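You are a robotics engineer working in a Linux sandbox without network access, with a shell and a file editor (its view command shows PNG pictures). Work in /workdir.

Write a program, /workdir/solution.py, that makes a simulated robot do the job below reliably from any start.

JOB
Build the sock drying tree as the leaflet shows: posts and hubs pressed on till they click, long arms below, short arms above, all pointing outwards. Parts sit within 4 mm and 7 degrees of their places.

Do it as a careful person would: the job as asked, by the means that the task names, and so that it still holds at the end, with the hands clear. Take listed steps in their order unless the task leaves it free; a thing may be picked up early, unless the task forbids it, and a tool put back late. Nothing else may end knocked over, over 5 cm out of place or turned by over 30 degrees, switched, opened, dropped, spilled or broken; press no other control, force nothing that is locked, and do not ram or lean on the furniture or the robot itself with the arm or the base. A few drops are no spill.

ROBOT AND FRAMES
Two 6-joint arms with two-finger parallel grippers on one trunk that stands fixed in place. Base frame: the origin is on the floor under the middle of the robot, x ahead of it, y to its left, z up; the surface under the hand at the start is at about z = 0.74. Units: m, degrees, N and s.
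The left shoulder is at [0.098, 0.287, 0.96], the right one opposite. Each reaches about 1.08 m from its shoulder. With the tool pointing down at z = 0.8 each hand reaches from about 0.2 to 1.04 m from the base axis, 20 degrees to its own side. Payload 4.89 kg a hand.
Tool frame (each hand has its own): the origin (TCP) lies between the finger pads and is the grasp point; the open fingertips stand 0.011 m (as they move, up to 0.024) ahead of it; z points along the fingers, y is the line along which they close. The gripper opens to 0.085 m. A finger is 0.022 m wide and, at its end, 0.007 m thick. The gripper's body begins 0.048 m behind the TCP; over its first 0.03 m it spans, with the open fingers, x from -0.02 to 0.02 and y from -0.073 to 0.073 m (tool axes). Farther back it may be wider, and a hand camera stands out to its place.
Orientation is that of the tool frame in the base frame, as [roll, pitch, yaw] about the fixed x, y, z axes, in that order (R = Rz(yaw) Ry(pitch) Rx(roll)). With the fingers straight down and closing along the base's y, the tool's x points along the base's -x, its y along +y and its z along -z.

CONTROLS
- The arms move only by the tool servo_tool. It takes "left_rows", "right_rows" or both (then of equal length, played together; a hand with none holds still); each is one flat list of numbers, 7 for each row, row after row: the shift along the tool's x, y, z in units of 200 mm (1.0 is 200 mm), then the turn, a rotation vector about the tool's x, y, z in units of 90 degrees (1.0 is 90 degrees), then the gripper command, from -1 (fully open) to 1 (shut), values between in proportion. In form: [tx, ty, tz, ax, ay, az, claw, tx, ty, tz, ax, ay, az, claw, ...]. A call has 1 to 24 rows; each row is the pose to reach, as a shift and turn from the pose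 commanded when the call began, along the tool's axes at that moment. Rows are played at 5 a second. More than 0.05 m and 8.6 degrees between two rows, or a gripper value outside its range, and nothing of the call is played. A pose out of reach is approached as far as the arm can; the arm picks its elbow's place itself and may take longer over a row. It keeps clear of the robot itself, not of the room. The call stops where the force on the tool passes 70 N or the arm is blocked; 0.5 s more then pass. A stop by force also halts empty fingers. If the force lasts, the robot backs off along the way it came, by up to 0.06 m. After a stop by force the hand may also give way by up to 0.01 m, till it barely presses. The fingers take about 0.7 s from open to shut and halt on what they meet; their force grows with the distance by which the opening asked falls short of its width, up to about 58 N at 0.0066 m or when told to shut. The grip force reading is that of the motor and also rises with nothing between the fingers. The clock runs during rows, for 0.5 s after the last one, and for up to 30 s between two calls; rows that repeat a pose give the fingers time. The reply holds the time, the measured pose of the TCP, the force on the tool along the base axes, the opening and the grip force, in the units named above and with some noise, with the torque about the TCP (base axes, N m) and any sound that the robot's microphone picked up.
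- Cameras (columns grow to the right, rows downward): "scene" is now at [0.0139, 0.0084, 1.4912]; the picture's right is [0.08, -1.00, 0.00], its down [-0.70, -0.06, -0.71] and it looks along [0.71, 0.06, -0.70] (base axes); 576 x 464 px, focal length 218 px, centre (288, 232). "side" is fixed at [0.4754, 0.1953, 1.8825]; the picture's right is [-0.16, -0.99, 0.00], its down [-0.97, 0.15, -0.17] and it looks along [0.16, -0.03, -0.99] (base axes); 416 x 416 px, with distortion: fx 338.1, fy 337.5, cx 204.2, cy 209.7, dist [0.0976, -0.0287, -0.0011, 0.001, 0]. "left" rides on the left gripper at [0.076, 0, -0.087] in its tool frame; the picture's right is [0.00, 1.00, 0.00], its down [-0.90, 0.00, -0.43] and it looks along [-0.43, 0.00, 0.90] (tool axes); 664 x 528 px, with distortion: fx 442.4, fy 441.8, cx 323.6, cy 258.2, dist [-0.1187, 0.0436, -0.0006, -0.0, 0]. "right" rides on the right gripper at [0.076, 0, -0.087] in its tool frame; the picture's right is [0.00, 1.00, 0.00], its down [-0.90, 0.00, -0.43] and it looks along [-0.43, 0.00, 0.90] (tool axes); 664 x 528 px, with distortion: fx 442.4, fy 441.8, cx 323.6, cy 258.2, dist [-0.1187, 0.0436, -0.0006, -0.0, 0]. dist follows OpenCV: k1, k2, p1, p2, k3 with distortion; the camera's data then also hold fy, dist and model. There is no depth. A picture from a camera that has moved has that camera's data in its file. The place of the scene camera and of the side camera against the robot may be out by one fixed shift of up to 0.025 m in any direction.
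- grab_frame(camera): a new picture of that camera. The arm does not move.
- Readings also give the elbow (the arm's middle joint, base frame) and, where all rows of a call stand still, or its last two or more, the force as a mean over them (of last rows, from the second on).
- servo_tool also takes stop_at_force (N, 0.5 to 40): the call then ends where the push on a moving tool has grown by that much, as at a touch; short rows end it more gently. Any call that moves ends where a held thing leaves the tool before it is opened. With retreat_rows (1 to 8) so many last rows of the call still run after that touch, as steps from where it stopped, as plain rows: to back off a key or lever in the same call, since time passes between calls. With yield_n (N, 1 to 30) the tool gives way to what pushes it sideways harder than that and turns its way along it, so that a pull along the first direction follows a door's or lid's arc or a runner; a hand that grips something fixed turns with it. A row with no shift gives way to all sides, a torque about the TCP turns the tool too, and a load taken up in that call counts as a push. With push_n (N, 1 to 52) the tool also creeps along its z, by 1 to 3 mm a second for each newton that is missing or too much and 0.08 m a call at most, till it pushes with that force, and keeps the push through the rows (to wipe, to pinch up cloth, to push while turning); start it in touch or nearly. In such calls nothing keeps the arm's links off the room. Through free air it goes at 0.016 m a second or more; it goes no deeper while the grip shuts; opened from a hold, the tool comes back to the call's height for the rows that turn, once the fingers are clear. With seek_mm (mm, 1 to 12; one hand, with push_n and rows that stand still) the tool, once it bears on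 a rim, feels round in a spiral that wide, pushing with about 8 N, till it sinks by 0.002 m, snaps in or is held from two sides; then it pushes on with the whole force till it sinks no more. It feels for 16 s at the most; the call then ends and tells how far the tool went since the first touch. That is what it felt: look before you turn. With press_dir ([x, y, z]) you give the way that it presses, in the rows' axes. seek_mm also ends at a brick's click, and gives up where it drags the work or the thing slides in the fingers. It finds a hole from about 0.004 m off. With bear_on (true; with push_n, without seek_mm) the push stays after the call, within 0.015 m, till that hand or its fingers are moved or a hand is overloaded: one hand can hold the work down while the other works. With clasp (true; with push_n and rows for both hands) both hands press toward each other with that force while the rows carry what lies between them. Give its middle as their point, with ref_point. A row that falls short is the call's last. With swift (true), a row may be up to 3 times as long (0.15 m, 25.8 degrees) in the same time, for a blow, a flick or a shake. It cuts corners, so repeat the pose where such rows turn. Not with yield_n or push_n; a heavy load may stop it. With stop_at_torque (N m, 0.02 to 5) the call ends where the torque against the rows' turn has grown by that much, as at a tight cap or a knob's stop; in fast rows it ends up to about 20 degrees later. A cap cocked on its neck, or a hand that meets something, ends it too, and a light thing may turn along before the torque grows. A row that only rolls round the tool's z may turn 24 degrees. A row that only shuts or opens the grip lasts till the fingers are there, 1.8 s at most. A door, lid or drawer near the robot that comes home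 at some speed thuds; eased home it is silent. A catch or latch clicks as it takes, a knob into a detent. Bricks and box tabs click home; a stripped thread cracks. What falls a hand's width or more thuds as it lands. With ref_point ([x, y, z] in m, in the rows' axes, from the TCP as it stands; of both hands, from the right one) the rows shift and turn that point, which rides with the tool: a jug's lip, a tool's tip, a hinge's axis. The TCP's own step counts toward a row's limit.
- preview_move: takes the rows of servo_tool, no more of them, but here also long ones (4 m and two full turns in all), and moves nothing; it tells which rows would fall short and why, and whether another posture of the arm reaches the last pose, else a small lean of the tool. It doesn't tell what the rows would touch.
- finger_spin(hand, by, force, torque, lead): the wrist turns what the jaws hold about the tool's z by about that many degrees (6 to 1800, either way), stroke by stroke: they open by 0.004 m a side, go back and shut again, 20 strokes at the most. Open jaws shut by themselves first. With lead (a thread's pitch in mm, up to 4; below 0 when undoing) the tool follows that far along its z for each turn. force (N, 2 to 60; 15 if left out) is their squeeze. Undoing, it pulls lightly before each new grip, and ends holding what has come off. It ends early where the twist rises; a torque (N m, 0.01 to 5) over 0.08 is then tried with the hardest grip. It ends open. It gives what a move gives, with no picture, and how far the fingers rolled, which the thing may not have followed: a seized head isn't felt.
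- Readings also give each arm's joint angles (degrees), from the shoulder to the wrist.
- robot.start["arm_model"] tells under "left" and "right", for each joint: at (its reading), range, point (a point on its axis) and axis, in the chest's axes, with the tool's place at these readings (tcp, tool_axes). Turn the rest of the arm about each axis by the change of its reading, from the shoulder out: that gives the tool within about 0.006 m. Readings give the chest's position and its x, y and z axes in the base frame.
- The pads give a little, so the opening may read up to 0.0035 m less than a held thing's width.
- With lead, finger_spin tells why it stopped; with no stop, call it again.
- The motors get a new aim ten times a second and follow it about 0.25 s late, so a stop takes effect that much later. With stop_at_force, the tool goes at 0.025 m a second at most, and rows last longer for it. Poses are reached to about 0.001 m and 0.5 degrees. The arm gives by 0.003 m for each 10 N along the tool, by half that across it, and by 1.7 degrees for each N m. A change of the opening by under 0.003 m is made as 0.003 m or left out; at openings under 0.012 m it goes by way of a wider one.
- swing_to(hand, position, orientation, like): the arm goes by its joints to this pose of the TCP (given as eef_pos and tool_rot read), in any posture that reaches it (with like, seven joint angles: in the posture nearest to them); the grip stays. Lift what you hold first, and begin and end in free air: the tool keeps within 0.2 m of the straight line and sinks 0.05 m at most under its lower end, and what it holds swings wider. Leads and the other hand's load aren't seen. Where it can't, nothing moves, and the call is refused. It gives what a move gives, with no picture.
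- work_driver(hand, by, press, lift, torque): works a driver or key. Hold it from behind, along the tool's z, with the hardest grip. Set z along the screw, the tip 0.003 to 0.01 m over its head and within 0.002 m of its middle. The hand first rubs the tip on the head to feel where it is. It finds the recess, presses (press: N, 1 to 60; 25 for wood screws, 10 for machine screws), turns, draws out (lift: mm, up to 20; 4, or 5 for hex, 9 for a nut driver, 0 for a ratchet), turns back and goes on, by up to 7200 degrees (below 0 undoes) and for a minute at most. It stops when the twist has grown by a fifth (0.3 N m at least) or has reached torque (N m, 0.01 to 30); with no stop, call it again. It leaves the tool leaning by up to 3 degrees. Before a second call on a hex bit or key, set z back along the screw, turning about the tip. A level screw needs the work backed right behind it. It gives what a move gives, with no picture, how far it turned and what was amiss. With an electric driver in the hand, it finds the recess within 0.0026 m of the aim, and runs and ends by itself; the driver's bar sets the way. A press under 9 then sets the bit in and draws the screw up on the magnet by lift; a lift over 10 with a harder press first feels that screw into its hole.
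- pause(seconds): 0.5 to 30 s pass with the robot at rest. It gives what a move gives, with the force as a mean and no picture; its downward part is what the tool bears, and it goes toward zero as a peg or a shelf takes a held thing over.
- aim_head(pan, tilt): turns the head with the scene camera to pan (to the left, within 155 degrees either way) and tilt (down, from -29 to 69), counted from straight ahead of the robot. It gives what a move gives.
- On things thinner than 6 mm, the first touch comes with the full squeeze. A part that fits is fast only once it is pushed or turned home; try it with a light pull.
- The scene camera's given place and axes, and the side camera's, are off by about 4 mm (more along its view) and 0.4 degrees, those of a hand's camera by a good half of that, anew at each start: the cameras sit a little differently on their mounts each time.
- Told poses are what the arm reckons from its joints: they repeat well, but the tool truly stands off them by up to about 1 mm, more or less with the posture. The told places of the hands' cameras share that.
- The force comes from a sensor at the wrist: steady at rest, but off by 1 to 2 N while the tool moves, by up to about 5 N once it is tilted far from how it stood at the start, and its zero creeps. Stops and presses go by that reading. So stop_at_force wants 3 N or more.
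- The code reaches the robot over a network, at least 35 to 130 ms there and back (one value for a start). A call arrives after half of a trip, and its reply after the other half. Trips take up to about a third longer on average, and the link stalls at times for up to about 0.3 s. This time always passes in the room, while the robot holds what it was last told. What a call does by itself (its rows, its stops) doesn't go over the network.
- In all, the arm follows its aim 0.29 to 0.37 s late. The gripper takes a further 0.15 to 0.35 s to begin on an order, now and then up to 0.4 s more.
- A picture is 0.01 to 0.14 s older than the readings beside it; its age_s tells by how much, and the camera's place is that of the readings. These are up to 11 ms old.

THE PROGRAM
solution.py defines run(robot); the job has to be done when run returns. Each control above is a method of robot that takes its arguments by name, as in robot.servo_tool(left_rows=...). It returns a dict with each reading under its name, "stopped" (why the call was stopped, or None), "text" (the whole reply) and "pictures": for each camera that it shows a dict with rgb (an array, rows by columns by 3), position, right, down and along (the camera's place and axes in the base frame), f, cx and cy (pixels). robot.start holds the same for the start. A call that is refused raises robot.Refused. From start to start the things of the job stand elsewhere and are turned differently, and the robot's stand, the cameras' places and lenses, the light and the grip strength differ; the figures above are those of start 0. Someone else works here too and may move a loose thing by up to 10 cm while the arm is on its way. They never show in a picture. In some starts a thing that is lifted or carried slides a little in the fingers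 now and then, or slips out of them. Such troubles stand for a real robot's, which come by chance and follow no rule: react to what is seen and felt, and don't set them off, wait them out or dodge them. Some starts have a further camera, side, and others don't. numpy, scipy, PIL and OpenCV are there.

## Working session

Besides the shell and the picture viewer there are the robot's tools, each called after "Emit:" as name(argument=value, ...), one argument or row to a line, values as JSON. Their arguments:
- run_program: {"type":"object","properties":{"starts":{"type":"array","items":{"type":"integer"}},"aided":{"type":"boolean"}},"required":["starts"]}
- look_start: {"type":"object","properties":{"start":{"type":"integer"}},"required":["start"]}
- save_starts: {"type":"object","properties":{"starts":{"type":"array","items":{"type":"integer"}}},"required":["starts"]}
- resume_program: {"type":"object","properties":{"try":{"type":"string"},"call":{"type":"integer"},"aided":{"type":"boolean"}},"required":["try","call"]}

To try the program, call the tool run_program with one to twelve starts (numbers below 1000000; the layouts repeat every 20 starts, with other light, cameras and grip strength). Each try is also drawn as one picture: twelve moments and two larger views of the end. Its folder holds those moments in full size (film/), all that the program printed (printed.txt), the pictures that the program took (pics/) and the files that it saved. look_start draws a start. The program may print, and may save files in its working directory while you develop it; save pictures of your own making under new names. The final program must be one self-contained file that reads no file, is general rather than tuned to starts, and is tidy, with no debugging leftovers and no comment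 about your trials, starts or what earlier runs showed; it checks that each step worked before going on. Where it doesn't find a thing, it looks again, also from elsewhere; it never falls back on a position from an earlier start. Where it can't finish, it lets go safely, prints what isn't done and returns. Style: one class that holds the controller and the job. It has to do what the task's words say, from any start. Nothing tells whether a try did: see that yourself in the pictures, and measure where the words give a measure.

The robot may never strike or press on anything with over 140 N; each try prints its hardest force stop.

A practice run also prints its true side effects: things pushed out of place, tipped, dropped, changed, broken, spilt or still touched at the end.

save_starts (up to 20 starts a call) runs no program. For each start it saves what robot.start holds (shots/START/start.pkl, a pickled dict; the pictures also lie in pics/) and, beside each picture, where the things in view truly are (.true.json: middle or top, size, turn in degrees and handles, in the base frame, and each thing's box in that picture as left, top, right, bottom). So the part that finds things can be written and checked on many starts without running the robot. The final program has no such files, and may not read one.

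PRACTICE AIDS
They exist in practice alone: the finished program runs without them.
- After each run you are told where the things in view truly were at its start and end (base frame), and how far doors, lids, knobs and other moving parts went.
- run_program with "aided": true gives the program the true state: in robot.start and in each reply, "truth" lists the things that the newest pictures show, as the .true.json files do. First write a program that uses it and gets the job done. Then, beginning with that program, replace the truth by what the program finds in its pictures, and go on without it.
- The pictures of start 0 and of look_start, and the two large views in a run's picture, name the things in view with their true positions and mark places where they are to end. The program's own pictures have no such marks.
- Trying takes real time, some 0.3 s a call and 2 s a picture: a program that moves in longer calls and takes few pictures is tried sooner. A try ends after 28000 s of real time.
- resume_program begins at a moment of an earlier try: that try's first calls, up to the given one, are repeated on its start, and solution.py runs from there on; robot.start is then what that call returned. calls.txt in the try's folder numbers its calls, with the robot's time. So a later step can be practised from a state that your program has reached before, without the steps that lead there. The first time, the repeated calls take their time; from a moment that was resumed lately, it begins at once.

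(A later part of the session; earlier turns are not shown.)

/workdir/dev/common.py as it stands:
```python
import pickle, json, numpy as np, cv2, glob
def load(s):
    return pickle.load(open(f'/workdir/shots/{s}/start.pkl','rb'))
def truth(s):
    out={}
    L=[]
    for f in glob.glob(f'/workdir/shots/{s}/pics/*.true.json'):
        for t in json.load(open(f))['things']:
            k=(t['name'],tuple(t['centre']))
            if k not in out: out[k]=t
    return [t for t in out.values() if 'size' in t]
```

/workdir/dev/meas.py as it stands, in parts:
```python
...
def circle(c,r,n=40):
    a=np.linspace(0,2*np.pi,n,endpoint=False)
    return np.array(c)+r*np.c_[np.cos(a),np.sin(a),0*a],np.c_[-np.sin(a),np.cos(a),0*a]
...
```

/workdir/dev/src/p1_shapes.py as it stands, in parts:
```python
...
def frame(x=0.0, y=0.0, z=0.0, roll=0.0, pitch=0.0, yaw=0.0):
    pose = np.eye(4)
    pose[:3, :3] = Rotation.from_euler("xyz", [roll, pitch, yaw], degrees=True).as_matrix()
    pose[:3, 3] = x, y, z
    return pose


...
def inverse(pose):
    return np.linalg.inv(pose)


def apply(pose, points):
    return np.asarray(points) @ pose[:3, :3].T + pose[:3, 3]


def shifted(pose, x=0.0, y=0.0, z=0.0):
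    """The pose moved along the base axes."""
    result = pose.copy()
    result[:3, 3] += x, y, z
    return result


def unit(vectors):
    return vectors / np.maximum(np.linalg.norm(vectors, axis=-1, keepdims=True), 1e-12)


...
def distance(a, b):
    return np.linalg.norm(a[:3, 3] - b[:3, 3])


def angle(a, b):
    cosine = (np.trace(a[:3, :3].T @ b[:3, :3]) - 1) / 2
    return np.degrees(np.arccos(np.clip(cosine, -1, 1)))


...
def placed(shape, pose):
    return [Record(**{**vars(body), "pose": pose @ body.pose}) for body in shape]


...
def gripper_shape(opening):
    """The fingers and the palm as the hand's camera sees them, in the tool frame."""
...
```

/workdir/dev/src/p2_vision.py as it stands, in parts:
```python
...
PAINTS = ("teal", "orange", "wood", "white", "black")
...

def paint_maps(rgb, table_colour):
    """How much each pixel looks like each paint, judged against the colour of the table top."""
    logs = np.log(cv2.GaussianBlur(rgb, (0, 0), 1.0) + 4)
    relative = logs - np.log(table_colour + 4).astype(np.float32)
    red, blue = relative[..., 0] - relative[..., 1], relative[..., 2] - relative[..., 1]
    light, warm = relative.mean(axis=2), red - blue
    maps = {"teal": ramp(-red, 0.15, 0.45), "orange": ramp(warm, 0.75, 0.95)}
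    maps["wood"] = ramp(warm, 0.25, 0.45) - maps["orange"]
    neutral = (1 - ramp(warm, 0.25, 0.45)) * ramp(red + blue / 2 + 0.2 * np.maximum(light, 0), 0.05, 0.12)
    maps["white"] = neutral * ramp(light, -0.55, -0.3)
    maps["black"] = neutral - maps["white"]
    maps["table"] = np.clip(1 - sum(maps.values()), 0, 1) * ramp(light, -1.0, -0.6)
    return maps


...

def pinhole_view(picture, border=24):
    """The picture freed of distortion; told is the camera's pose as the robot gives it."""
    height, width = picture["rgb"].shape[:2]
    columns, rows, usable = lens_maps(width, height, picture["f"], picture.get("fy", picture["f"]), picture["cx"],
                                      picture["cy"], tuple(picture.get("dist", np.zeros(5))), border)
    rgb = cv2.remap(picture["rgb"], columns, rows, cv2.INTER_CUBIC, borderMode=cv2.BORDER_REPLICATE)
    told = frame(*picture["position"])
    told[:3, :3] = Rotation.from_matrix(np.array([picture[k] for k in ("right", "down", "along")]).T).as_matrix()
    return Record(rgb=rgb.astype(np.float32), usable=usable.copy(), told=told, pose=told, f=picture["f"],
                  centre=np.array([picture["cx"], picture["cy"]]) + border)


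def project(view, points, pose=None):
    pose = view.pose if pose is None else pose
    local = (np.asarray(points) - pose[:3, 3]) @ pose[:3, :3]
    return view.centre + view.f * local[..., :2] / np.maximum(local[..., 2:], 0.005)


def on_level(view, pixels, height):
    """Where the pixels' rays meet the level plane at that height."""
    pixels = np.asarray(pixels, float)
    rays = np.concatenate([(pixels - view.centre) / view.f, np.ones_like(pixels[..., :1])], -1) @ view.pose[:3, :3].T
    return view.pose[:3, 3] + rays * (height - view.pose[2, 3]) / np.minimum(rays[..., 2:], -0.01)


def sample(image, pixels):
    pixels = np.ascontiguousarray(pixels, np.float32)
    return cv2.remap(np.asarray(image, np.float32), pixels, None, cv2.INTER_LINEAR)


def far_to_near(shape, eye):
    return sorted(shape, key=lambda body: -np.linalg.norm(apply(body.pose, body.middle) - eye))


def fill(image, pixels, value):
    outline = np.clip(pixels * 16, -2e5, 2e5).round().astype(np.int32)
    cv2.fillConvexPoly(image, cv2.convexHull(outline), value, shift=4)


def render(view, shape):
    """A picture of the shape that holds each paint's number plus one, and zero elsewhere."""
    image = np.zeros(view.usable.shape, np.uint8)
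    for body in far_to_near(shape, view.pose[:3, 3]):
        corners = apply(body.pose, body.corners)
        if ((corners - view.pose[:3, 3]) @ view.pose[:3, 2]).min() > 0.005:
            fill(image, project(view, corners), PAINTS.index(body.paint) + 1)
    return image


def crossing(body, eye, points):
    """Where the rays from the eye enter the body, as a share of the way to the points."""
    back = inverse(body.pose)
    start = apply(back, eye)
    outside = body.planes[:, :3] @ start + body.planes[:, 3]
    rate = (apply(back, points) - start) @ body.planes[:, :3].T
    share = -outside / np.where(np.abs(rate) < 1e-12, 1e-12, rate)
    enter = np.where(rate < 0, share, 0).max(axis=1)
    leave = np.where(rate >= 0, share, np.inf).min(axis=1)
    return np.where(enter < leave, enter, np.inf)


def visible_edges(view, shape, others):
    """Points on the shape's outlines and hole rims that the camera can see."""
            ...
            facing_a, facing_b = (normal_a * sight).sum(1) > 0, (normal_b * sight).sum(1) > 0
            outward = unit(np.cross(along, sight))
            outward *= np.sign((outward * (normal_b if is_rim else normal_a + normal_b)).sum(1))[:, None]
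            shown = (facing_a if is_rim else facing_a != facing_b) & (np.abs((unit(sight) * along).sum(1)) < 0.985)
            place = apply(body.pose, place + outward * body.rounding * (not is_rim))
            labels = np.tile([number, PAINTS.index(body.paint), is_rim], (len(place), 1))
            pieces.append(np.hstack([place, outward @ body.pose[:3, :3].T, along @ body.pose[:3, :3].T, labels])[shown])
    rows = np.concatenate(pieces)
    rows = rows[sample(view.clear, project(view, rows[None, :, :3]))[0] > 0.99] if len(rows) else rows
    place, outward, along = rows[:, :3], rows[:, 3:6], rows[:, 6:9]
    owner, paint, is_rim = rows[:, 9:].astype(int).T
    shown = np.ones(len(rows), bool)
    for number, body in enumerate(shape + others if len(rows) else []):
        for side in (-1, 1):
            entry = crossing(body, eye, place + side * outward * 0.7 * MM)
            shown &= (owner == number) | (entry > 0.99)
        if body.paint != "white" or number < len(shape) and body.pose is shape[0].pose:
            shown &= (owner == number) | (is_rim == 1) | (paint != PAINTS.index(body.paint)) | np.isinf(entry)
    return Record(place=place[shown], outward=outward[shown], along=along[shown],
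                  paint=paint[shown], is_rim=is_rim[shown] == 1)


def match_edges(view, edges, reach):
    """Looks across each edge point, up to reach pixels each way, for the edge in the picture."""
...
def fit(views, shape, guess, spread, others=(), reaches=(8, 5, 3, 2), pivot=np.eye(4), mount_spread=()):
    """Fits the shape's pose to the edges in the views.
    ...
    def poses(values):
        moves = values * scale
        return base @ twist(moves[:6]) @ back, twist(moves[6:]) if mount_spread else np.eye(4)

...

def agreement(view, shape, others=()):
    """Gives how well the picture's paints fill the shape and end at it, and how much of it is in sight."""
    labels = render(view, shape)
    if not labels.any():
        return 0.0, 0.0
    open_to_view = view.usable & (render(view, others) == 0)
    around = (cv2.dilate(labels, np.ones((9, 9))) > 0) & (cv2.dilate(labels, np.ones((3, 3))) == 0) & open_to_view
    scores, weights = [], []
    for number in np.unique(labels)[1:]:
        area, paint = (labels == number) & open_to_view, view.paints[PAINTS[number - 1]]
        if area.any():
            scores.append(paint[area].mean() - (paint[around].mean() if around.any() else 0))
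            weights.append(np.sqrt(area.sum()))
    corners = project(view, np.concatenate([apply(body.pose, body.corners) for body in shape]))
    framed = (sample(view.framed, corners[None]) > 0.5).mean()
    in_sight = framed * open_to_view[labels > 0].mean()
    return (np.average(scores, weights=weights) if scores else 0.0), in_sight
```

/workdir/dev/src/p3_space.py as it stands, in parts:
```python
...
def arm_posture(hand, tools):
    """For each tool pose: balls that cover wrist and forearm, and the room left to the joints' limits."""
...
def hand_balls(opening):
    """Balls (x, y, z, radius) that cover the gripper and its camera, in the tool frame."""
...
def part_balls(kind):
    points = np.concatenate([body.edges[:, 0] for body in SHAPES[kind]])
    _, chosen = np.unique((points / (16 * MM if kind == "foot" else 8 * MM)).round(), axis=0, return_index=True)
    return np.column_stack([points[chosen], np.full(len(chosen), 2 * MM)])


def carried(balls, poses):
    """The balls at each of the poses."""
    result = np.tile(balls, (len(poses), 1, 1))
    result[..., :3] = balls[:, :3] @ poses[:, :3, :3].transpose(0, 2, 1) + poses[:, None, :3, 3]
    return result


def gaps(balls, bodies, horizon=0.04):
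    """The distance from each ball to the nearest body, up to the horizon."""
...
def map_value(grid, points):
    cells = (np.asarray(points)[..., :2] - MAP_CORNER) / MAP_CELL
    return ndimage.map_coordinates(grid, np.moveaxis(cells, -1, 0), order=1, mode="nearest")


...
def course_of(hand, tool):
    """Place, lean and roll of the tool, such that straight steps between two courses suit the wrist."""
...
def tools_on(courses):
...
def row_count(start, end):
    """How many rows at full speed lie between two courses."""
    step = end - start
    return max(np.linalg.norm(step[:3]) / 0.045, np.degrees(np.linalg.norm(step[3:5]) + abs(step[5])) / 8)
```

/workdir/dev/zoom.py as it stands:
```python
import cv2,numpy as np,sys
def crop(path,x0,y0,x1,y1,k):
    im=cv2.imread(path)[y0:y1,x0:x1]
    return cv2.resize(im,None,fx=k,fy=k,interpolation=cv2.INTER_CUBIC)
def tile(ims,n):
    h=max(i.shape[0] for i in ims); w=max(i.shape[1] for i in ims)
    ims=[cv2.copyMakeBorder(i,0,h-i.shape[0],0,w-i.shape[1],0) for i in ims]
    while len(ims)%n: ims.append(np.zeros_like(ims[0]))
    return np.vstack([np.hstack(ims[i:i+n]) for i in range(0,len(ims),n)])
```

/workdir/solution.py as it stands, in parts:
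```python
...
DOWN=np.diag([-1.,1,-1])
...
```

View /workdir/view/lay.png

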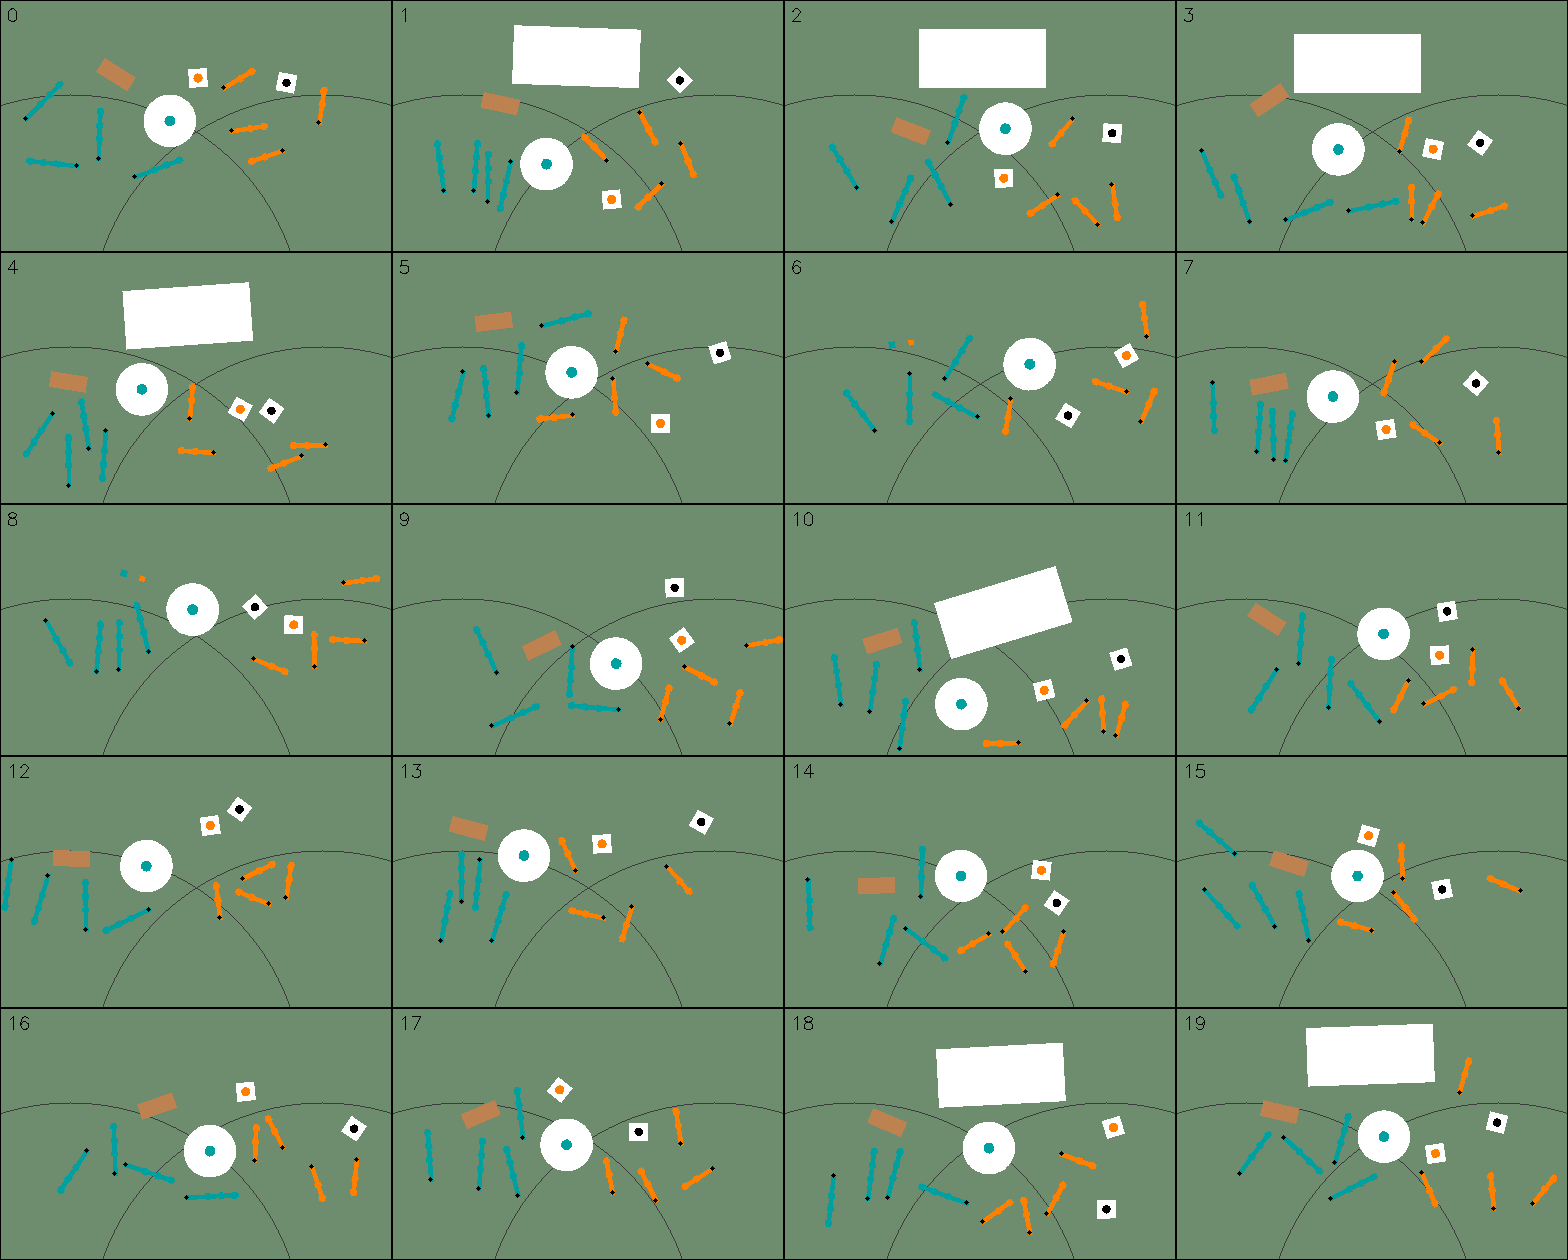

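```bash
cd /workdir; cat dev/e4.py | head -70; grep -h -i "push\|snap" runs/00[45]*/printed.txt | cut -c1-260 | head -20
```

```text
def show(b,h,tag):
    r=b.last
    print(tag,r[h+'_eef_pos'],r[h+'_tool_rot'],'F',r[h+'_ft_force'],'T',r[h+'_torque'],'w',r[h+'_width'],r.get('heard'))
def G(w): return 1-2*w/0.085
def near(a,step,ref=0): return ref+(a-ref+step/2)%step-step/2
def run(robot):
    b=B(robot)
    def T(name):
        r=robot.grab_frame(camera='scene'); return [t for t in r['truth'] if t['name']==name]
    def cur(h): return np.degrees(np.arctan2(-b.R[h][1,0],-b.R[h][0,0]))
    def go(h,p,yaw,g=None,**kw):
        y0=cur(h)
        if abs(yaw-y0)>170: b.move(h,(b.p[h]+p)/2,Rz((yaw+y0)/2)@DOWN,g)
        b.move(h,p,Rz(yaw)@DOWN,g,**kw)
    def fine(h,p,yaw):
        b.sync(h); go(h,p,yaw,hold=1)
    def U(a): return np.array([np.cos(np.radians(a)),np.sin(np.radians(a)),0])
    C=np.array([0.658,0.115,0])
    def arm(h,c,yaw,L,a,top,tag,off=0.035,err=(0,0)):
        p=np.array(c)+U(yaw)*(-L/2+0.0045+off); p[2]=0.775
        go(h,[p[0],p[1],top+0.1],yaw,G(0.034)); go(h,[p[0],p[1],0.86],yaw); b.shot(h,tag+'_hover')
        go(h,p,yaw); fine(h,p,yaw); go(h,p,yaw,1); show(b,h,'shut'); b.shot(h,tag+'_shut')
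        go(h,[p[0],p[1],top+0.08],yaw)
        q=C+U(a)*(0.0215+off+err[0])+U(a+90)*err[1]; q[2]=top+0.08
        go(h,q,a); b.shot(h,tag+'_over'); q[2]=top+0.013+0.02+0.005; go(h,q,a); fine(h,q,a); show(b,h,'above'); b.shot(h,tag+'_above')
        q[2]=top+0.008; go(h,q,a,step=0.003,stop_at_force=4); show(b,h,'touch')
        for n in (5,10):
            b.last=robot.servo_tool(**{h+'_rows':[0,0,0,0,0,0,1]*6},push_n=n); show(b,h,f'push{n}')
        b.sync(h); b.shot(h,tag+'_pushed')
        b.move(h,g=G(0.034)); b.move(h,b.p[h]+[0,0,0.08]); b.shot(h,tag+'_done')
    arm('left',[0.492,0.436,0.757],19,0.1745,28,0.87,'a1')
    print([t for t in T('long arm') if t['centre'][2]>.8])
    arm('left',[0.452,0.213,0.757],-68,0.1745,-62,0.87,'a2',0.03,(0.001,0.001))
    print([t for t in T('long arm') if t['centre'][2]>.8])
    h='left'; x,y=0.839,0.318; yaw=near(-56,90)
    go(h,[x,y,0.97],yaw,G(0.04));go(h,[x,y,0.828],yaw); fine(h,[x,y,0.828],yaw)
    go(h,[x,y,0.828],yaw,1); show(b,h,'shut'); b.shot(h,'p_shut')
    go(h,[x,y,1.01],yaw); show(b,h,'lift'); b.shot(h,'p_lift')
    x,y,_=C; yaw=near(28+45,90)
    go(h,[x,y,1.01],yaw); b.shot(h,'p_over'); go(h,[x,y,0.984],yaw); fine(h,[x,y,0.984],yaw); show(b,h,'above');b.shot(h,'p_above')
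    go(h,[x,y,0.94],yaw,step=0.003,stop_at_force=6); show(b,h,'touch'); b.shot(h,'p_touch')
    for n in (10,20,30,45):
        b.last=robot.servo_tool(left_rows=[0,0,0,0,0,0,1]*8,push_n=n); show(b,h,f'push{n}')
        if b.last.get('heard'): break
    b.sync(h); b.shot(h,'p_pushed')
    b.move(h,g=G(0.05)); show(b,h,'open'); b.move(h,b.p[h]+[0,0,0.1]); b.shot(h,'p_done'); t=T('thin post')[0]; print(t); top=t['foot_top_z'][1]
    go(h,[0.45,0.45,1.08],0)
    h='right'; x,y=0.679,-0.359; yaw=near(-81+45,90)
    go(h,[x,y,0.87],yaw,-1); b.shot(h,'h_hover')
    go(h,[x,y,0.768],yaw); fine(h,[x,y,0.768],yaw)
    go(h,[x,y,0.768],yaw,1); show(b,h,'shut'); b.shot(h,'h_shut')
    go(h,[x,y,1.03],yaw); show(b,h,'lift'); b.shot(h,'h_lift')
    x,y,_=C; yaw=near(28+45,90)
    go(h,[x,y,1.03],yaw); b.shot(h,'h_over'); go(h,[x,y,top+0.034],yaw); fine(h,[x,y,top+0.034],yaw); show(b,h,'above');b.shot(h,'h_above')
    go(h,[x,y,top],yaw,step=0.003,stop_at_force=6); show(b,h,'touch')
    for n in (10,20,30,45):
        b.last=robot.servo_tool(right_rows=[0,0,0,0,0,0,1]*8,push_n=n); show(b,h,f'push{n}')
        if b.last.get('heard'): break
    b.sync(h); b.shot(h,'h_pushed')
    b.move(h,g=-1); b.move(h,b.p[h]+[0,0,0.1]); b.shot(h,'h_done'); t=T('knob hub')[0]; print(t)
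    arm('right',[0.462,-0.195,0.757],-27,0.1245,-17,t['foot_top_z'][0]+0.026,'a3')
    print([t for t in T('short arm') if t['centre'][2]>.8])
    go('right',[0.45,-0.25,1.12],0)
    go('left',[0.45,0.1,1.02],0,G(0.034))
    b.move('right',[0.45,-0.2,1.08],Rz(90)@Ry(-60)@DOWN); b.shot('right','grip1')
    go('left',[0.45,0.1,1.02],90); b.shot('right','grip2')
push10 21.9 [0.657, 0.1137, 0.8513] [-180.0, 0.2, -152.0] F [-1.7, -0.1, 8.5] T [0.0, 0.14, 0.04] w 0.0189 60.4 [] []
push20 24.2 [0.657, 0.114, 0.8503] [-179.9, 0.1, -152.0] F [-3.5, -0.5, 19.5] T [-0.03, 0.34, 0.05] w 0.0189 60.4 ['heard: snap'] ['heard']
push30 26.5 [0.6571, 0.1139, 0.8502] [-179.9, 0.2, -152.0] F [-5.8, 0.1, 28.1] T [0.03, 0.37, 0.05] w 0.0189 60.9 [] []
push45 28.8 [0.6575, 0.1141, 0.8454] [-179.9, 0.7, -151.9] F [-9.8, 3.8, 41.3] T [0.17, 0.23, 0.06] w 0.0189 61.0 [] []
push10 55.1 [0.6578, 0.1141, 0.8734] [-180.0, 0.0, -151.7] F [-2.1, -0.7, 9.8] T [-0.11, 0.03, -0.01] w 0.0592 60.2 [] []
push20 57.4 [0.6577, 0.1142, 0.8733] [-180.0, 0.0, -151.7] F [-4.1, -2.3, 19.5] T [-0.18, 0.12, 0.01] w 0.0592 59.9 [] []
push30 59.7 [0.6577, 0.1141, 0.8732] [179.9, 0.2, -151.7] F [-5.8, -1.8, 30.6] T [-0.16, 0.22, 0.0] w 0.0592 60.0 [] []
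push45 62.0 [0.6573, 0.1142, 0.8722] [180.0, 0.7, -151.7] F [-8.3, -4.3, 43.3] T [-0.13, 0.19, -0.03] w 0.0589 60.6 ['heard: snap'] ['heard']
push5 [0.7083, 0.1416, 0.8854] [-179.7, 0.0, -151.9] F [0.1, 0.1, 4.4] T [-0.04, 0.23, 0.0] w 0.0115 None
push10 [0.7084, 0.1415, 0.8853] [-179.7, -0.2, -151.9] F [-0.6, 0.4, 10.1] T [-0.05, 0.37, -0.01] w 0.0115 None
push5 [0.6834, 0.0688, 0.8962] [179.8, -0.1, 118.4] F [-0.7, 0.1, 0.1] T [0.02, 0.06, 0.08] w 0.0115 None
push10 [0.6836, 0.0687, 0.8851] [179.8, -0.4, 118.4] F [-2.7, 0.2, 10.4] T [0.23, 0.31, 0.11] w 0.0115 None
push10 [0.6579, 0.1154, 0.9779] [-179.9, 0.0, 162.9] F [-0.8, -0.6, 8.1] T [0.19, 0.1, 0.04] w 0.0147 None
push20 [0.6581, 0.1153, 0.9778] [-180.0, -0.1, 162.9] F [-1.9, 0.0, 18.1] T [0.24, 0.28, 0.04] w 0.0147 None
push30 [0.6598, 0.1146, 0.9773] [-180.0, 0.4, 162.9] F [0.9, 0.0, 29.1] T [0.14, 0.27, 0.03] w 0.0147 None
push45 [0.6629, 0.1138, 0.9718] [-179.8, 1.6, 162.9] F [7.3, -2.3, 41.2] T [-0.07, -0.02, 0.02] w 0.0152 None
push10 [0.6588, 0.115, 0.9833] [179.9, 0.3, 163.1] F [-0.3, 0.2, 9.7] T [-0.17, 0.02, 0.02] w 0.0592 None
push20 [0.6588, 0.1146, 0.9812] [-179.9, 0.3, 163.1] F [0.9, -2.1, 20.9] T [-0.35, 0.04, 0.02] w 0.0592 snap, snap
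push5 [0.7115, 0.0983, 1.0131] [-180.0, -0.2, 163.0] F [-0.1, 0.9, 4.1] T [-0.08, 0.06, -0.01] w 0.0115 None
push10 [0.7114, 0.098, 1.013] [179.9, -0.3, 162.9] F [0.5, 0.7, 9.9] T [0.04, 0.24, -0.02] w 0.0115 None
```

```bash
cd /workdir; python - <<'E'
p='dev/src/p2_vision.py'; s=open(p).read()
# camera pose helper
s=s.replace('''def pinhole_view(picture, border=24):
    """The picture freed of distortion; told is the camera's pose as the robot gives it."""
''','''def told_pose(picture):
    """The camera's pose as the robot gives it."""
    pose = frame(*picture["position"])
    pose[:3, :3] = Rotation.from_matrix(np.array([picture[k] for k in ("right", "down", "along")]).T).as_matrix()
    return pose


def pinhole_view(picture, pose, border=24):
    """The picture freed of distortion."""
''')
s=s.replace('''    height, width = picture["rgb"].shape[:2]
    columns, rows, usable = lens''','''    height, width = picture["rgb"].shape[:2]
    columns, rows, framed = lens''')
a=s.index('    told = frame(*picture["position"])'); b=s.index('def project')
s=s[:a]+'''    return Record(rgb=rgb.astype(np.float32), framed=framed, usable=framed, pose=pose, f=picture["f"],
                  centre=np.array([picture["cx"], picture["cy"]]) + border)


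def without(view, shape):
    """The view with the pixels that the shape covers left out."""
    return Record(**{**vars(view), "usable": view.usable & (render(view, shape) == 0)})


def table_colour(view):
    """The median of the pixels that have the table's pale green, or None if there are few."""
    pixels = cv2.blur(view.rgb, (5, 5))[view.usable][::7]
    logs = np.log(np.maximum(pixels, 0) + 4)
    greenness = logs[:, 1] - (logs[:, 0] + logs[:, 2]) / 2
    chosen = (greenness > 0.07) & (greenness < 0.25) & (pixels[:, 1] > 60) & (np.abs(logs[:, 0] - logs[:, 2]) < 0.3)
    return np.median(pixels[chosen], axis=0) if chosen.mean() > 0.1 else None


'''+s[b:]
s=s.replace('''    logs = np.log(cv2.GaussianBlur(rgb, (0, 0), 1.0) + 4)
    relative = logs - np.log(table_colour + 4).astype(np.float32)''','''    logs = np.log(np.maximum(cv2.GaussianBlur(rgb, (0, 0), 1.0), 0) + 4)
    relative = logs - np.log(table + 4).astype(np.float32)''').replace('def paint_maps(rgb, table_colour):','def paint_maps(rgb, table):')
a=s.index('def far_to_near'); b=s.index('def crossing')
s=s[:a]+'''def fill(image, pixels, value):
    outline = np.clip(pixels * 16, -2e5, 2e5).round().astype(np.int32)
    cv2.fillConvexPoly(image, cv2.convexHull(outline), value, shift=4)


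def render(view, shape, others=()):
    """A picture that holds the number of each paint, from one on; the others' numbers are negative."""
    image = np.zeros(view.usable.shape, np.int16)
    bodies = [(body, 1) for body in shape] + [(body, -1) for body in others]
    eye, along = view.pose[:3, 3], view.pose[:3, 2]
    for body, sign in sorted(bodies, key=lambda item: -np.linalg.norm(apply(item[0].pose, item[0].middle) - eye)):
        corners = apply(body.pose, body.corners)
        if ((corners - eye) @ along).max() > 0.02:
            fill(image, project(view, corners), sign * (PAINTS.index(body.paint) + 1))
    return image


def grown(mask, size):
    return cv2.dilate(mask.astype(np.uint8), np.ones((size, size))) > 0


'''+s[b:]
s=s.replace('''    rows = rows[sample(view.clear, project(view, rows[None, :, :3]))[0] > 0.99] if len(rows) else rows
''','''    rows = rows[sample(~grown(~view.usable, 5), project(view, rows[None, :, :3]))[0] > 0.99]
''')
s=s.replace('''        for side in (-1, 1):
            entry = crossing(body, eye, place + side * outward * 0.7 * MM)
            shown &= (owner == number) | (entry > 0.99)
        if body.paint != "white" or number < len(shape) and body.pose is shape[0].pose:
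            shown &= (owner == number) | (is_rim == 1) | (paint != PAINTS.index(body.paint)) | np.isinf(entry)
''','''        inner, outer = (crossing(body, eye, place + side * outward * 0.7 * MM) for side in (-1, 1))
        blends_in = (paint == PAINTS.index(body.paint)) & (is_rim == 0) & (outer < 1.3)
        shown &= (owner == number) | (np.minimum(inner, outer) > 0.99) & ~blends_in
''')
a=s.index('def agreement')
s=s[:a]+'''def agreement(view, shape, others=()):
    """Gives how well the picture's paints fill the shape and end at it, and how much of it is in sight."""
    whole, labels = render(view, shape) > 0, render(view, shape, others)
    inside = (labels > 0) & view.usable
    if inside.sum() < 30:
        return 0.0, 0.0
    around = grown(inside, 11) & ~grown(whole, 3) & view.usable
    scores, weights = [], []
    for number in np.unique(labels[inside]):
        paint, area, rim = view.paints[PAINTS[number - 1]], inside & (labels == number), around & (labels != -number)
        scores.append(paint[area].mean() - paint[rim].sum() / max(rim.sum(), 30))
        weights.append(np.sqrt(area.sum()))
    corners = project(view, np.concatenate([apply(body.pose, body.corners) for body in shape]))
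    return np.average(scores, weights=weights), sample(view.framed, corners[None]).mean() * inside.sum() / whole.sum()


def best_matches(view, free_paints, shape, postures, seed, size):
    """Slides pictures of the shape in each posture over the seed pixel; gives the poses that match best.

    size is the shape's width in pixels; the work is done at a scale that makes it about 60.
    """
    scale = min(1.0, 60 / size)
    small = Record(pose=view.pose, f=view.f * scale, centre=(view.centre - seed) * scale + 80, usable=np.ones((160, 160)))
    warp = np.column_stack([scale * np.eye(2), 80 - scale * seed])
    known = cv2.warpAffine(view.usable.astype(np.float32), warp, (160, 160))
    paints = {number: cv2.warpAffine(cv2.GaussianBlur(free_paints[paint], (0, 0), 0.4 / scale), warp, (160, 160))
              for number, paint in enumerate(PAINTS, 1) if any(body.paint == paint for body in shape)}
    level = TABLE + 0.02
    matches = []
    for posture in postures:
        pose = frame(*on_level(view, seed, level)[:2], TABLE) @ posture
        labels = render(small, placed(shape, pose))
        left, top, width, height = cv2.boundingRect(grown(labels, 5).astype(np.uint8))
        labels = labels[top:top + height, left:left + width]
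        rim = grown(labels, 5) & (labels == 0)
        score, total = 0, 1e-9
        for number in set(paints) & set(np.unique(labels)):
            area = labels == number
            kernel = (area / area.sum() - 0.7 * rim / max(rim.sum(), 1)).astype(np.float32)
            score += np.sqrt(area.sum()) * cv2.matchTemplate(paints[number] + 0.4 * (1 - known), kernel, cv2.TM_CCORR)
            total += np.sqrt(area.sum())
        if np.ndim(score):
            rows, columns = np.nonzero(grown(labels, 3))
            rows, columns = np.clip(80 - rows, 0, score.shape[0] - 1), np.clip(80 - columns, 0, score.shape[1] - 1)
            best = score[rows, columns].argmax()
            shift = np.array([columns[best] - left, rows[best] - top]) / scale
            move = on_level(view, seed + shift, level) - on_level(view, seed, level)
            matches.append((score[rows[best], columns[best]] / total, shifted(pose, *move)))
    matches.sort(key=lambda match: -match[0])
    chosen = []
    for score, pose in matches:
        if score > max(0.25, matches[0][0] - 0.15) and all(angle(pose, other) > 25 for other in chosen):
            chosen.append(pose)
    return chosen[:5]


def examine(views, shape, guess, spread, others=(), **options):
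    """Fits the shape and rates the result in the last view."""
    result = fit(views, shape, guess, spread, others, **options)
    result.score, result.in_sight = agreement(views[-1], placed(shape, result.pose), others)
    result.is_good = result.score > 0.5 and result.found > 0.45 and result.in_sight > 0.25
    result.merit = result.score + result.found
    return result


def detect(view, shape, postures, others, is_on_table):
    """All the places in the view where the shape rests in one of the postures."""
    others, results = list(others), []
    paint = view.paints[shape[0].paint]
    width = np.linalg.norm(np.ptp(np.concatenate([apply(body.pose, body.corners) for body in shape]), axis=0))
    pixels_per_metre = view.f / (view.pose[2, 3] - TABLE)
    untried = view.usable & ~grown(render(view, others), 7)
    blobs = cv2.GaussianBlur(paint * untried, (0, 0), 0.004 * pixels_per_metre)
    untried &= is_on_table(on_level(view, np.indices(paint.shape).T.swapaxes(0, 1), TABLE + 0.02))
    for _ in range(12):
        _, peak, _, seed = cv2.minMaxLoc(blobs * untried)
        if peak < 0.55:
            break
        seed = np.array(seed)
        size = width * view.f / np.linalg.norm(on_level(view, seed, TABLE + 0.02) - view.pose[:3, 3])
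        unexplained = render(view, others) == 0
        guesses = best_matches(view, {name: view.paints[name] * unexplained * view.usable for name in PAINTS},
                               shape, postures, seed, size)
        fits = [examine([view], shape, guess, (8, 8, 0.3, 0.2, 0.2, 8), others, reaches=(size / 16, 5, 3, 2))
                for guess in guesses]
        best = max(fits, key=lambda result: result.merit, default=None)
        if best and best.is_good:
            results.append(best)
            others += placed(shape, best.pose)
            untried &= ~grown(render(view, others), 11)
        untried &= cv2.circle(np.ones(paint.shape, np.uint8), seed.tolist(), round(size / 3), 0, -1) > 0
    return results
'''
s=s.replace('''    pixels = np.ascontiguousarray(pixels, np.float32)
    return cv2.remap(np.asarray(image, np.float32), pixels, None, cv2.INTER_LINEAR)''','''    if not pixels.size:
        return np.zeros(pixels.shape[:2])
    return cv2.remap(np.asarray(image, np.float32), np.ascontiguousarray(pixels, np.float32), None, cv2.INTER_LINEAR)''')
open(p,'w').write(s)
E
cat > dev/src/p5_robot.py <<'E'


# ---------------------------------------------------------------------------------------------
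# The controller and the job
# ---------------------------------------------------------------------------------------------

class TreeBuilder:
    """Moves the robot and builds the tree.  A step that goes wrong raises RuntimeError."""

    def __init__(self, robot):
        self.robot = robot
        self.tools, self.widths = {}, {}
        self.read(robot.start)
        self.openings = {hand: min(width, FULL_OPENING) for hand, width in self.widths.items()}
        self.mounts = {hand: inverse(self.tools[hand]) @ told_pose(robot.start["pictures"][hand]) for hand in HANDS}
        self.seats = {}                        # hand: how its camera sits off the told pose
        self.table_colours = {}                # hand: the table's colour as its camera shows it
        self.table_seen = np.zeros(MAP_SIZE, bool)
        self.off_table = np.ones(MAP_SIZE)     # how far each map cell lies beyond the free table top
        self.surroundings = np.ones(MAP_SIZE)  # the same, but the floor on the robot's side counts as free
        self.poses = {}                        # name: pose, of each thing that rests at a known place
        self.loads = {}                        # hand: the name of what it holds, and its pose in the tool frame
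        self.tree = {"foot": np.eye(4)}        # name: pose in the foot's frame, of the parts built in
        self.rack = {"holder": np.eye(4), **IN_HOLDER}

    # ----- Moving -----

    def read(self, reply):
        for hand in HANDS:
            self.tools[hand] = frame(*reply[hand + "_eef_pos"], *reply[hand + "_tool_rot"])
            self.widths[hand] = reply[hand + "_width"]
        return reply

    def play(self, hand, poses, **options):
        """One servo call through the tool poses."""
        back, claw = inverse(self.tools[hand]), 1 - 2 * self.openings[hand] / FULL_OPENING
        rows = []
        for pose in poses:
            step = back @ pose
            rows += [*step[:3, 3] / 0.2, *Rotation.from_matrix(step[:3, :3]).as_rotvec() / (np.pi / 2), claw]
        return self.read(self.robot.servo_tool(**{hand + "_rows": [float(value) for value in rows]}, **options))

    def follow(self, hand, courses):
        """Moves from course to course, easing into and out of each stretch."""
        calls = [[]]
        for start, end in zip(courses, courses[1:]):
            corners = np.linspace(start, end, 2 + int(row_count(start, end) / 14))
            for first, last in zip(corners, corners[1:]):
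                share = np.linspace(0, 1, 1 + int(np.ceil(1.5 * row_count(first, last))))[1:, None]
                if len(calls[-1]) + len(share) > 22:
                    calls.append([])
                calls[-1] += list(first + (last - first) * (3 - 2 * share) * share ** 2)
        calls[-1] += [courses[-1]] * 2
        for rows in calls:
            reply = self.play(hand, tools_on(np.array(rows)))
            if reply["stopped"]:
                raise RuntimeError(f"the {hand} hand was stopped: {reply['stopped']}")
            if np.linalg.norm(self.tools[hand][:3, 3] - rows[-1][:3]) > 0.015:
                raise RuntimeError(f"the {hand} hand fell short of its aim")

    def move(self, hand, goal):
        """Moves in a straight line."""
        self.follow(hand, [course_of(hand, self.tools[hand]), course_of(hand, goal)])

    def feel(self, hand, goal, force, step=0.005):
        """Moves slowly in a straight line, and tells whether a touch ended the move."""
        start, end = course_of(hand, self.tools[hand]), course_of(hand, goal)
        count = int(np.clip(np.ceil(distance(self.tools[hand], goal) / step), 1, 24))
        reply = self.play(hand, tools_on(np.linspace(start, end, count + 1)[1:]), stop_at_force=force)
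        return bool(reply["stopped"])

    def set_fingers(self, hand, opening):
        self.openings[hand] = opening
        self.play(hand, [self.tools[hand]] * 2)

    def bodies(self, *left_out):
        return [body for name, pose in self.poses.items() if name not in left_out
                for body in placed(SHAPES[kind_of(name)], pose)]

    def room(self, hand, tools, opening, bodies, load=None):
        """For each tool pose: the room to the joints' limits, to the things around and to the table."""
        balls = hand_balls(opening)
        if load:
            balls = np.vstack([balls, carried(part_balls(kind_of(load.name)), load.grip[None])[0]])
        arm, slack = arm_posture(hand, tools)
        balls = np.concatenate([carried(balls, tools), arm], axis=1)
        height, radius = balls[..., 2] - TABLE, balls[..., 3]
        outside = np.maximum(height - TALLEST, 0.45 * height - 0.89 * map_value(self.surroundings, balls)) - radius
        return np.stack([slack, np.minimum(gaps(balls, bodies), outside).min(1), (height - radius).min(1)], axis=1)

    def route(self, hand, goal):
        """The shortest of a family of routes that keeps its distance from everything, or None."""
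        start, end = course_of(hand, self.tools[hand]), course_of(hand, goal)
        bodies, load = self.bodies(), self.loads.get(hand)
        opening = self.widths[hand] if load else max(self.widths[hand], self.openings[hand])
        at_ends = self.room(hand, tools_on(np.array([start, end])), opening, bodies, load)

        def raised(course, height, pull):
            return np.array([*course[:2] + pull * unit(ARM_BASES[hand][:2] - course[:2]), height, *course[3:]])

        def is_free(courses):
            path = np.vstack([np.linspace(a, b, 2 + int(4 * row_count(a, b))) for a, b in zip(courses, courses[1:])])
            wanted = np.array([0, 0.02, 0.06])
            for course, room in zip((start, end), at_ends):
                away = np.linalg.norm((path - course) * [1, 1, 0, 0.1, 0.1, 0.1], axis=1, keepdims=True)
                wanted = np.minimum(wanted, room - 0.002 + 0.15 * away)
            return all((self.room(hand, tools_on(path[k::4]), opening, bodies, load) >= wanted[k::4]).all()
                       for k in range(min(4, len(path))))

        routes = [[start, end]]
        for height, pull_out, pull_in in product(max(start[2], end[2]) + 0.035 * np.arange(9), *[(0, 0.08, 0.2)] * 2):
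            first, last = raised(start, height, pull_out), raised(end, height, pull_in)
            routes += [[start, first, last, end], [start, first, np.append(first[:3], last[3:]), last, end],
                       [start, first, np.append(last[:3], first[3:]), last, end]]
        routes.sort(key=lambda courses: sum(row_count(a, b) for a, b in zip(courses, courses[1:])))
        return next(filter(is_free, routes), None)

    def travel(self, hand, goal):
        courses = self.route(hand, goal)
        if courses is None:
            raise RuntimeError(f"the {hand} hand has no free route")
        self.follow(hand, courses)

    def park(self, hand):
        home = frame(0.42, 0.5 * SIDES[hand], 1.12) @ DOWN
        if distance(self.tools[hand], home) > 0.02:
            self.travel(hand, home)

    # ----- Seeing -----

    def look(self, hand):
        picture = self.robot.grab_frame(camera=hand)["pictures"][hand]
        self.tools[hand] = told_pose(picture) @ inverse(self.mounts[hand])
        view = pinhole_view(picture, told_pose(picture) @ self.seats.get(hand, np.eye(4)))
        view = without(view, placed(gripper_shape(min(self.widths[hand], FULL_OPENING)), self.tools[hand]))
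        colour = table_colour(view)
        if colour is not None:
            self.table_colours[hand] = colour
        view.paints = paint_maps(view.rgb, self.table_colours.get(hand, np.array([120, 140, 120])))
        return view

    def survey_views(self):
        """Pictures of the whole table from above everything on it."""
        views = []
        for hand in HANDS:
            self.park(other_than(hand))
            self.openings[hand] = FULL_OPENING
            for y, lean in ((0.14, 18), (0.14, -14), (0.44, -14), (0.44, 18)):
                self.travel(hand, frame(0.58, y * SIDES[hand], 1.13, pitch=-lean) @ DOWN)
                views.append(self.look(hand))
        return views
E
cat > dev/src/p4_job.py <<'E'


TALLEST = 0.27


def kind_of(name):
    return name.rstrip(" 1234")


def other_than(hand):
    return HANDS[1 - HANDS.index(hand)]
E
cat > dev/wrap.py <<'E'


# ======== DEV WRAPPER ========
import pickle as _pk, time as _time, traceback as _tb
class _Proxy:
    def __init__(s, robot):
        s._r = robot; s.start = robot.start; s.Refused = robot.Refused; s.n = 0; s.log = []; s.t = 0; s.truth=robot.start.get('truth')
        s._keep('start', {}, robot.start)
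    def _keep(s, name, kw, r):
        q = dict(r)
        if q.get('pictures'):
            q['pictures'] = {k: {**p, 'rgb': cv2.imencode('.png', p['rgb'])[1]} for k, p in q['pictures'].items()}
        with open('log.pkl', 'ab') as f: _pk.dump((s.n, name, kw, q), f)
    def __getattr__(s, name):
        def call(**kw):
            s.n += 1
            r = getattr(s._r, name)(**kw)
            s._keep(name, kw, r); s.t = r.get('time', s.t)
            if r.get('truth'): s.truth=r['truth']
            if r.get('stopped') or r.get('heard'):
                print(f'  [{s.n} t={s.t}] stopped={r.get("stopped")} heard={r.get("heard")}')
            return r
        return call
def _ps(p): return np.r_[p[:3,3]*1000,Rotation.from_matrix(p[:3,:3]).as_euler('xyz',degrees=True)].round(1).tolist()
E
cat > dev/build.sh <<'E'
#!/bin/bash
# build.sh [extra dev files]
cd /workdir; cat dev/src/p[1-9]*.py "$@" > solution.py; python -m py_compile solution.py
E
chmod +x dev/build.sh
cat > dev/x_survey.py <<'E'
def run(robot):
    b=TreeBuilder(_Proxy(robot))
    b.survey_views()
    print(b.robot.t)
E
dev/build.sh dev/wrap.py dev/x_survey.py
```

```text
(no output)
```

Emit:
run_program(
  starts=[0,1],
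)

```text
start 0: the program ran to its end; ended at 31 s after 18 calls; force stops 0; side effects: none; picture: runs/007_start0/film.png
truly, at the start (base frame, m): round foot middle [0.752, 0.089, 0.761], turned 3.0 degrees; long arm middle [0.707, 0.323, 0.757], turned -2.0 degrees; long arm middle [0.594, 0.128, 0.757], turned -69.0 degrees; long arm middle [0.61, 0.479, 0.757], turned 84.0 degrees; long arm middle [0.818, 0.51, 0.757], turned -44.0 degrees; short arm middle [0.726, -0.175, 0.757], turned -81.0 degrees; short arm middle [0.89, -0.141, 0.757], turned -59.0 degrees; short arm middle [0.634, -0.233, 0.757], turned 109.0 degrees; short arm middle [0.802, -0.418, 0.757], turned -8.0 degrees; thick post middle [0.923, 0.295, 0.79], turned -122.0 degrees; middle hub middle [0.895, -0.005, 0.763], turned -176.0 degrees; thin post middle [0.888, 0.241, 0.79], turned -167.0 degrees; knob hub middle [0.879, -0.3, 0.766], turned -56.0 degrees; post holder middle [0.906, 0.268, 0.752], turned -122.0 degrees
truly, at the end (base frame, m): round foot middle [0.752, 0.089, 0.761], turned 3.0 degrees; long arm middle [0.707, 0.323, 0.757], turned -2.0 degrees; long arm middle [0.594, 0.128, 0.757], turned -69.0 degrees; long arm middle [0.61, 0.479, 0.757], turned 84.0 degrees; long arm middle [0.818, 0.51, 0.757], turned -44.0 degrees; short arm middle [0.726, -0.175, 0.757], turned -81.0 degrees; short arm middle [0.89, -0.141, 0.757], turned -59.0 degrees; short arm middle [0.634, -0.233, 0.757], turned 109.0 degrees; short arm middle [0.802, -0.418, 0.757], turned -8.0 degrees; thick post middle [0.923, 0.295, 0.79], turned -122.0 degrees; middle hub middle [0.895, -0.005, 0.763], turned -176.0 degrees; thin post middle [0.888, 0.241, 0.79],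 turned -167.0 degrees; knob hub middle [0.879, -0.3, 0.766], turned -56.0 degrees; brown carton back bottom flap middle [0.56, -0.691, 0.865], turned to 0.1 degrees (shut 90.0, open 0.0); brown carton back wall middle [0.651, -0.691, 0.865], turned to 90.0 degrees (shut 90.0, open 0.0); brown carton back top flap middle [0.742, -0.691, 0.865], turned to 0.2 degrees (shut 90.0, open 0.0)
truly, parts that move: brown carton back bottom flap turns from 90 (shut) to 0 (open) degrees: 0.1 at the start, 0.1 to 0.1 on the way, 0.1 at the end; brown carton back wall turns from 90 (shut) to 0 (open) degrees: 90 at the start, 90 to 90 on the way, 90 at the end; brown carton back top flap turns from 90 (shut) to 0 (open) degrees: 0.2 at the start, 0.2 to 0.2 on the way, 0.2 at the end
31.3

start 1: the program ran to its end; ended at 31 s after 18 calls; force stops 0; side effects: none; picture: runs/007_start1/film.png
truly, at the start (base frame, m): round foot middle [0.608, 0.14, 0.761], turned -2.0 degrees; long arm middle [0.564, 0.335, 0.757], turned 0.0 degrees; long arm middle [0.536, 0.277, 0.757], turned 167.0 degrees; long arm middle [0.599, 0.493, 0.757], turned 8.0 degrees; long arm middle [0.6, 0.376, 0.757], turned -4.0 degrees; short arm middle [0.661, -0.023, 0.757], turned 44.0 degrees; short arm middle [0.622, -0.33, 0.757], turned -158.0 degrees; short arm middle [0.501, -0.203, 0.757], turned 134.0 degrees; short arm middle [0.728, -0.198, 0.757], turned -153.0 degrees; thick post middle [0.816, 0.325, 0.79], turned -102.0 degrees; middle hub middle [0.49, -0.077, 0.763], turned 95.0 degrees; thin post middle [0.802, 0.262, 0.79], turned -147.0 degrees; knob hub middle [0.887, -0.304, 0.766], turned -89.0 degrees; post holder middle [0.809, 0.294, 0.752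], turned -102.0 degrees; leaflet middle [0.966, 0.04, 0.873], turned -92.0 degrees
truly, at the end (base frame, m): round foot middle [0.608, 0.14, 0.761], turned -2.0 degrees; long arm middle [0.564, 0.335, 0.757], turned 0.0 degrees; long arm middle [0.536, 0.277, 0.757], turned 167.0 degrees; long arm middle [0.599, 0.493, 0.757], turned 8.0 degrees; long arm middle [0.6, 0.376, 0.757], turned -4.0 degrees; short arm middle [0.661, -0.023, 0.757], turned 44.0 degrees; short arm middle [0.622, -0.33, 0.757], turned -158.0 degrees; short arm middle [0.501, -0.203, 0.757], turned 134.0 degrees; short arm middle [0.728, -0.198, 0.757], turned -153.0 degrees; thick post middle [0.816, 0.325, 0.79], turned -102.0 degrees; middle hub middle [0.49, -0.077, 0.763], turned 95.0 degrees; thin post middle [0.802, 0.262, 0.79], turned -147.0 degrees; knob hub middle [0.887, -0.304, 0.766], turned -89.0 degrees; brown carton back wall middle [0.551, -0.741, 0.865], turned to 90.0 degrees (shut 90.0, open 0.0); brown carton back top flap middle [0.642, -0.741, 0.865], turned to 0.2 degrees (shut 90.0, open 0.0); brown carton back bottom flap middle [0.46, -0.741, 0.865], turned to 0.1 degrees (shut 90.0, open 0.0)
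truly, parts that move: brown carton back bottom flap turns from 90 (shut) to 0 (open) degrees: 0.1 at the start, 0.1 to 0.1 on the way, 0.1 at the end; brown carton back wall turns from 90 (shut) to 0 (open) degrees: 90 at the start, 90 to 90 on the way, 90 at the end; brown carton back top flap turns from 90 (shut) to 0 (open) degrees: 0.2 at the start, 0.2 to 0.2 on the way, 0.2 at the end
30.5
```

```bash
cd /workdir; cat > dev/rl.py <<'E'
# replay helpers
import sys,pickle,time,glob,json; sys.path.insert(0,'/workdir/dev')
for f in sorted(glob.glob('/workdir/dev/src/p[1-9]*.py')): exec(compile(open(f).read(),f,'exec'))
from zoom import tile
from common import load,truth
np.set_printoptions(precision=4,suppress=True,linewidth=200)
def readlog(d):
    out=[]
    with open(glob.glob(f'/workdir/runs/{d}*')[0]+'/log.pkl','rb') as f:
        while True:
            try: n,name,kw,r=pickle.load(f)
            except EOFError: break
            out.append(Record(n=n,name=name,kw=kw,r=r))
    return out
def dec(r):
    r=dict(r)
    if r.get('pictures'): r['pictures']={k:{**p,'rgb':cv2.imdecode(p['rgb'],1)} for k,p in r['pictures'].items()}
    return r
class Fake:
    def __init__(s,log): s.log=log; s.start=dec(log[0].r)
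    def grab_frame(s,camera): return dec(s.cur.r)
def builder(log): return TreeBuilder(Fake(log))
def view_at(b,n):
    log=b.robot.log
    for e in log[:n]:
        if 'left_eef_pos' in e.r: b.read(e.r)
    b.robot.cur=log[n]; return b.look(log[n].kw['camera'])
def frames(log): return [e.n for e in log if e.name=='grab_frame']
def bgr(v): return np.clip(v.rgb[:,:,::-1]*(0.6+0.4*v.usable[...,None])*1.15,0,255).astype(np.uint8)
def over(v,shape,others=(),k=3,crop=True):
    e=visible_edges(v,shape,list(others)); im=cv2.resize(bgr(v),None,fx=k,fy=k,interpolation=cv2.INTER_CUBIC)
    if not len(e.place): return im
    m=match_edges(v,e,2); uv=project(v,e.place)
    for u,o,w in zip(uv,m.offset,m.weight): cv2.circle(im,tuple(np.round((u+.5)*k-.5).astype(int)),1,(0,255,0) if abs(o)<1 and w>.2 else (255,0,255),-1)
    lo=np.clip((uv.min(0)-12)*k,0,None).astype(int); hi=((uv.max(0)+12)*k).astype(int)
    return im[lo[1]:hi[1],lo[0]:hi[0]] if crop else im
def fitto(im,w,h):
    k=min(w/im.shape[1],h/im.shape[0]); return cv2.resize(im,None,fx=k,fy=k,interpolation=cv2.INTER_AREA)
def ps(p): return np.r_[p[:3,3]*1000,Rotation.from_matrix(p[:3,:3]).as_euler('xyz',degrees=True)].round(2)
def pm(v):
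    col=dict(teal=(255,255,0),orange=(0,128,255),wood=(0,0,160),white=(255,255,255),black=(255,0,255),table=(0,80,0))
    return (sum(v.paints[k][...,None]*np.array(c) for k,c in col.items())*(0.4+0.6*v.usable[...,None])).clip(0,255).astype(np.uint8)
NAME={'round foot':'foot','post holder':'holder'}
def true_pose(t):
    k=NAME.get(t['name'],t['name']); c=t['centre']; yaw=t.get('yaw',0)
    if k in('knob hub','thin post'): yaw+=45
    p=frame(c[0],c[1],c[2]-t['size'][2]/2,yaw=yaw)
    if k=='long arm': p=p@frame(-0.08275)
    if k=='short arm': p=p@frame(-0.05775)
    return k,p
E
python - <<'E'
exec(open('/workdir/dev/rl.py').read())
L=readlog('007_start0'); b=builder(L)
V=[view_at(b,n) for n in frames(L)]
cv2.imwrite('view/a.png',tile([fitto(bgr(v),390,390) for v in V]+[fitto(pm(v),390,390) for v in V],4))
E
```

```text
(no output)
```

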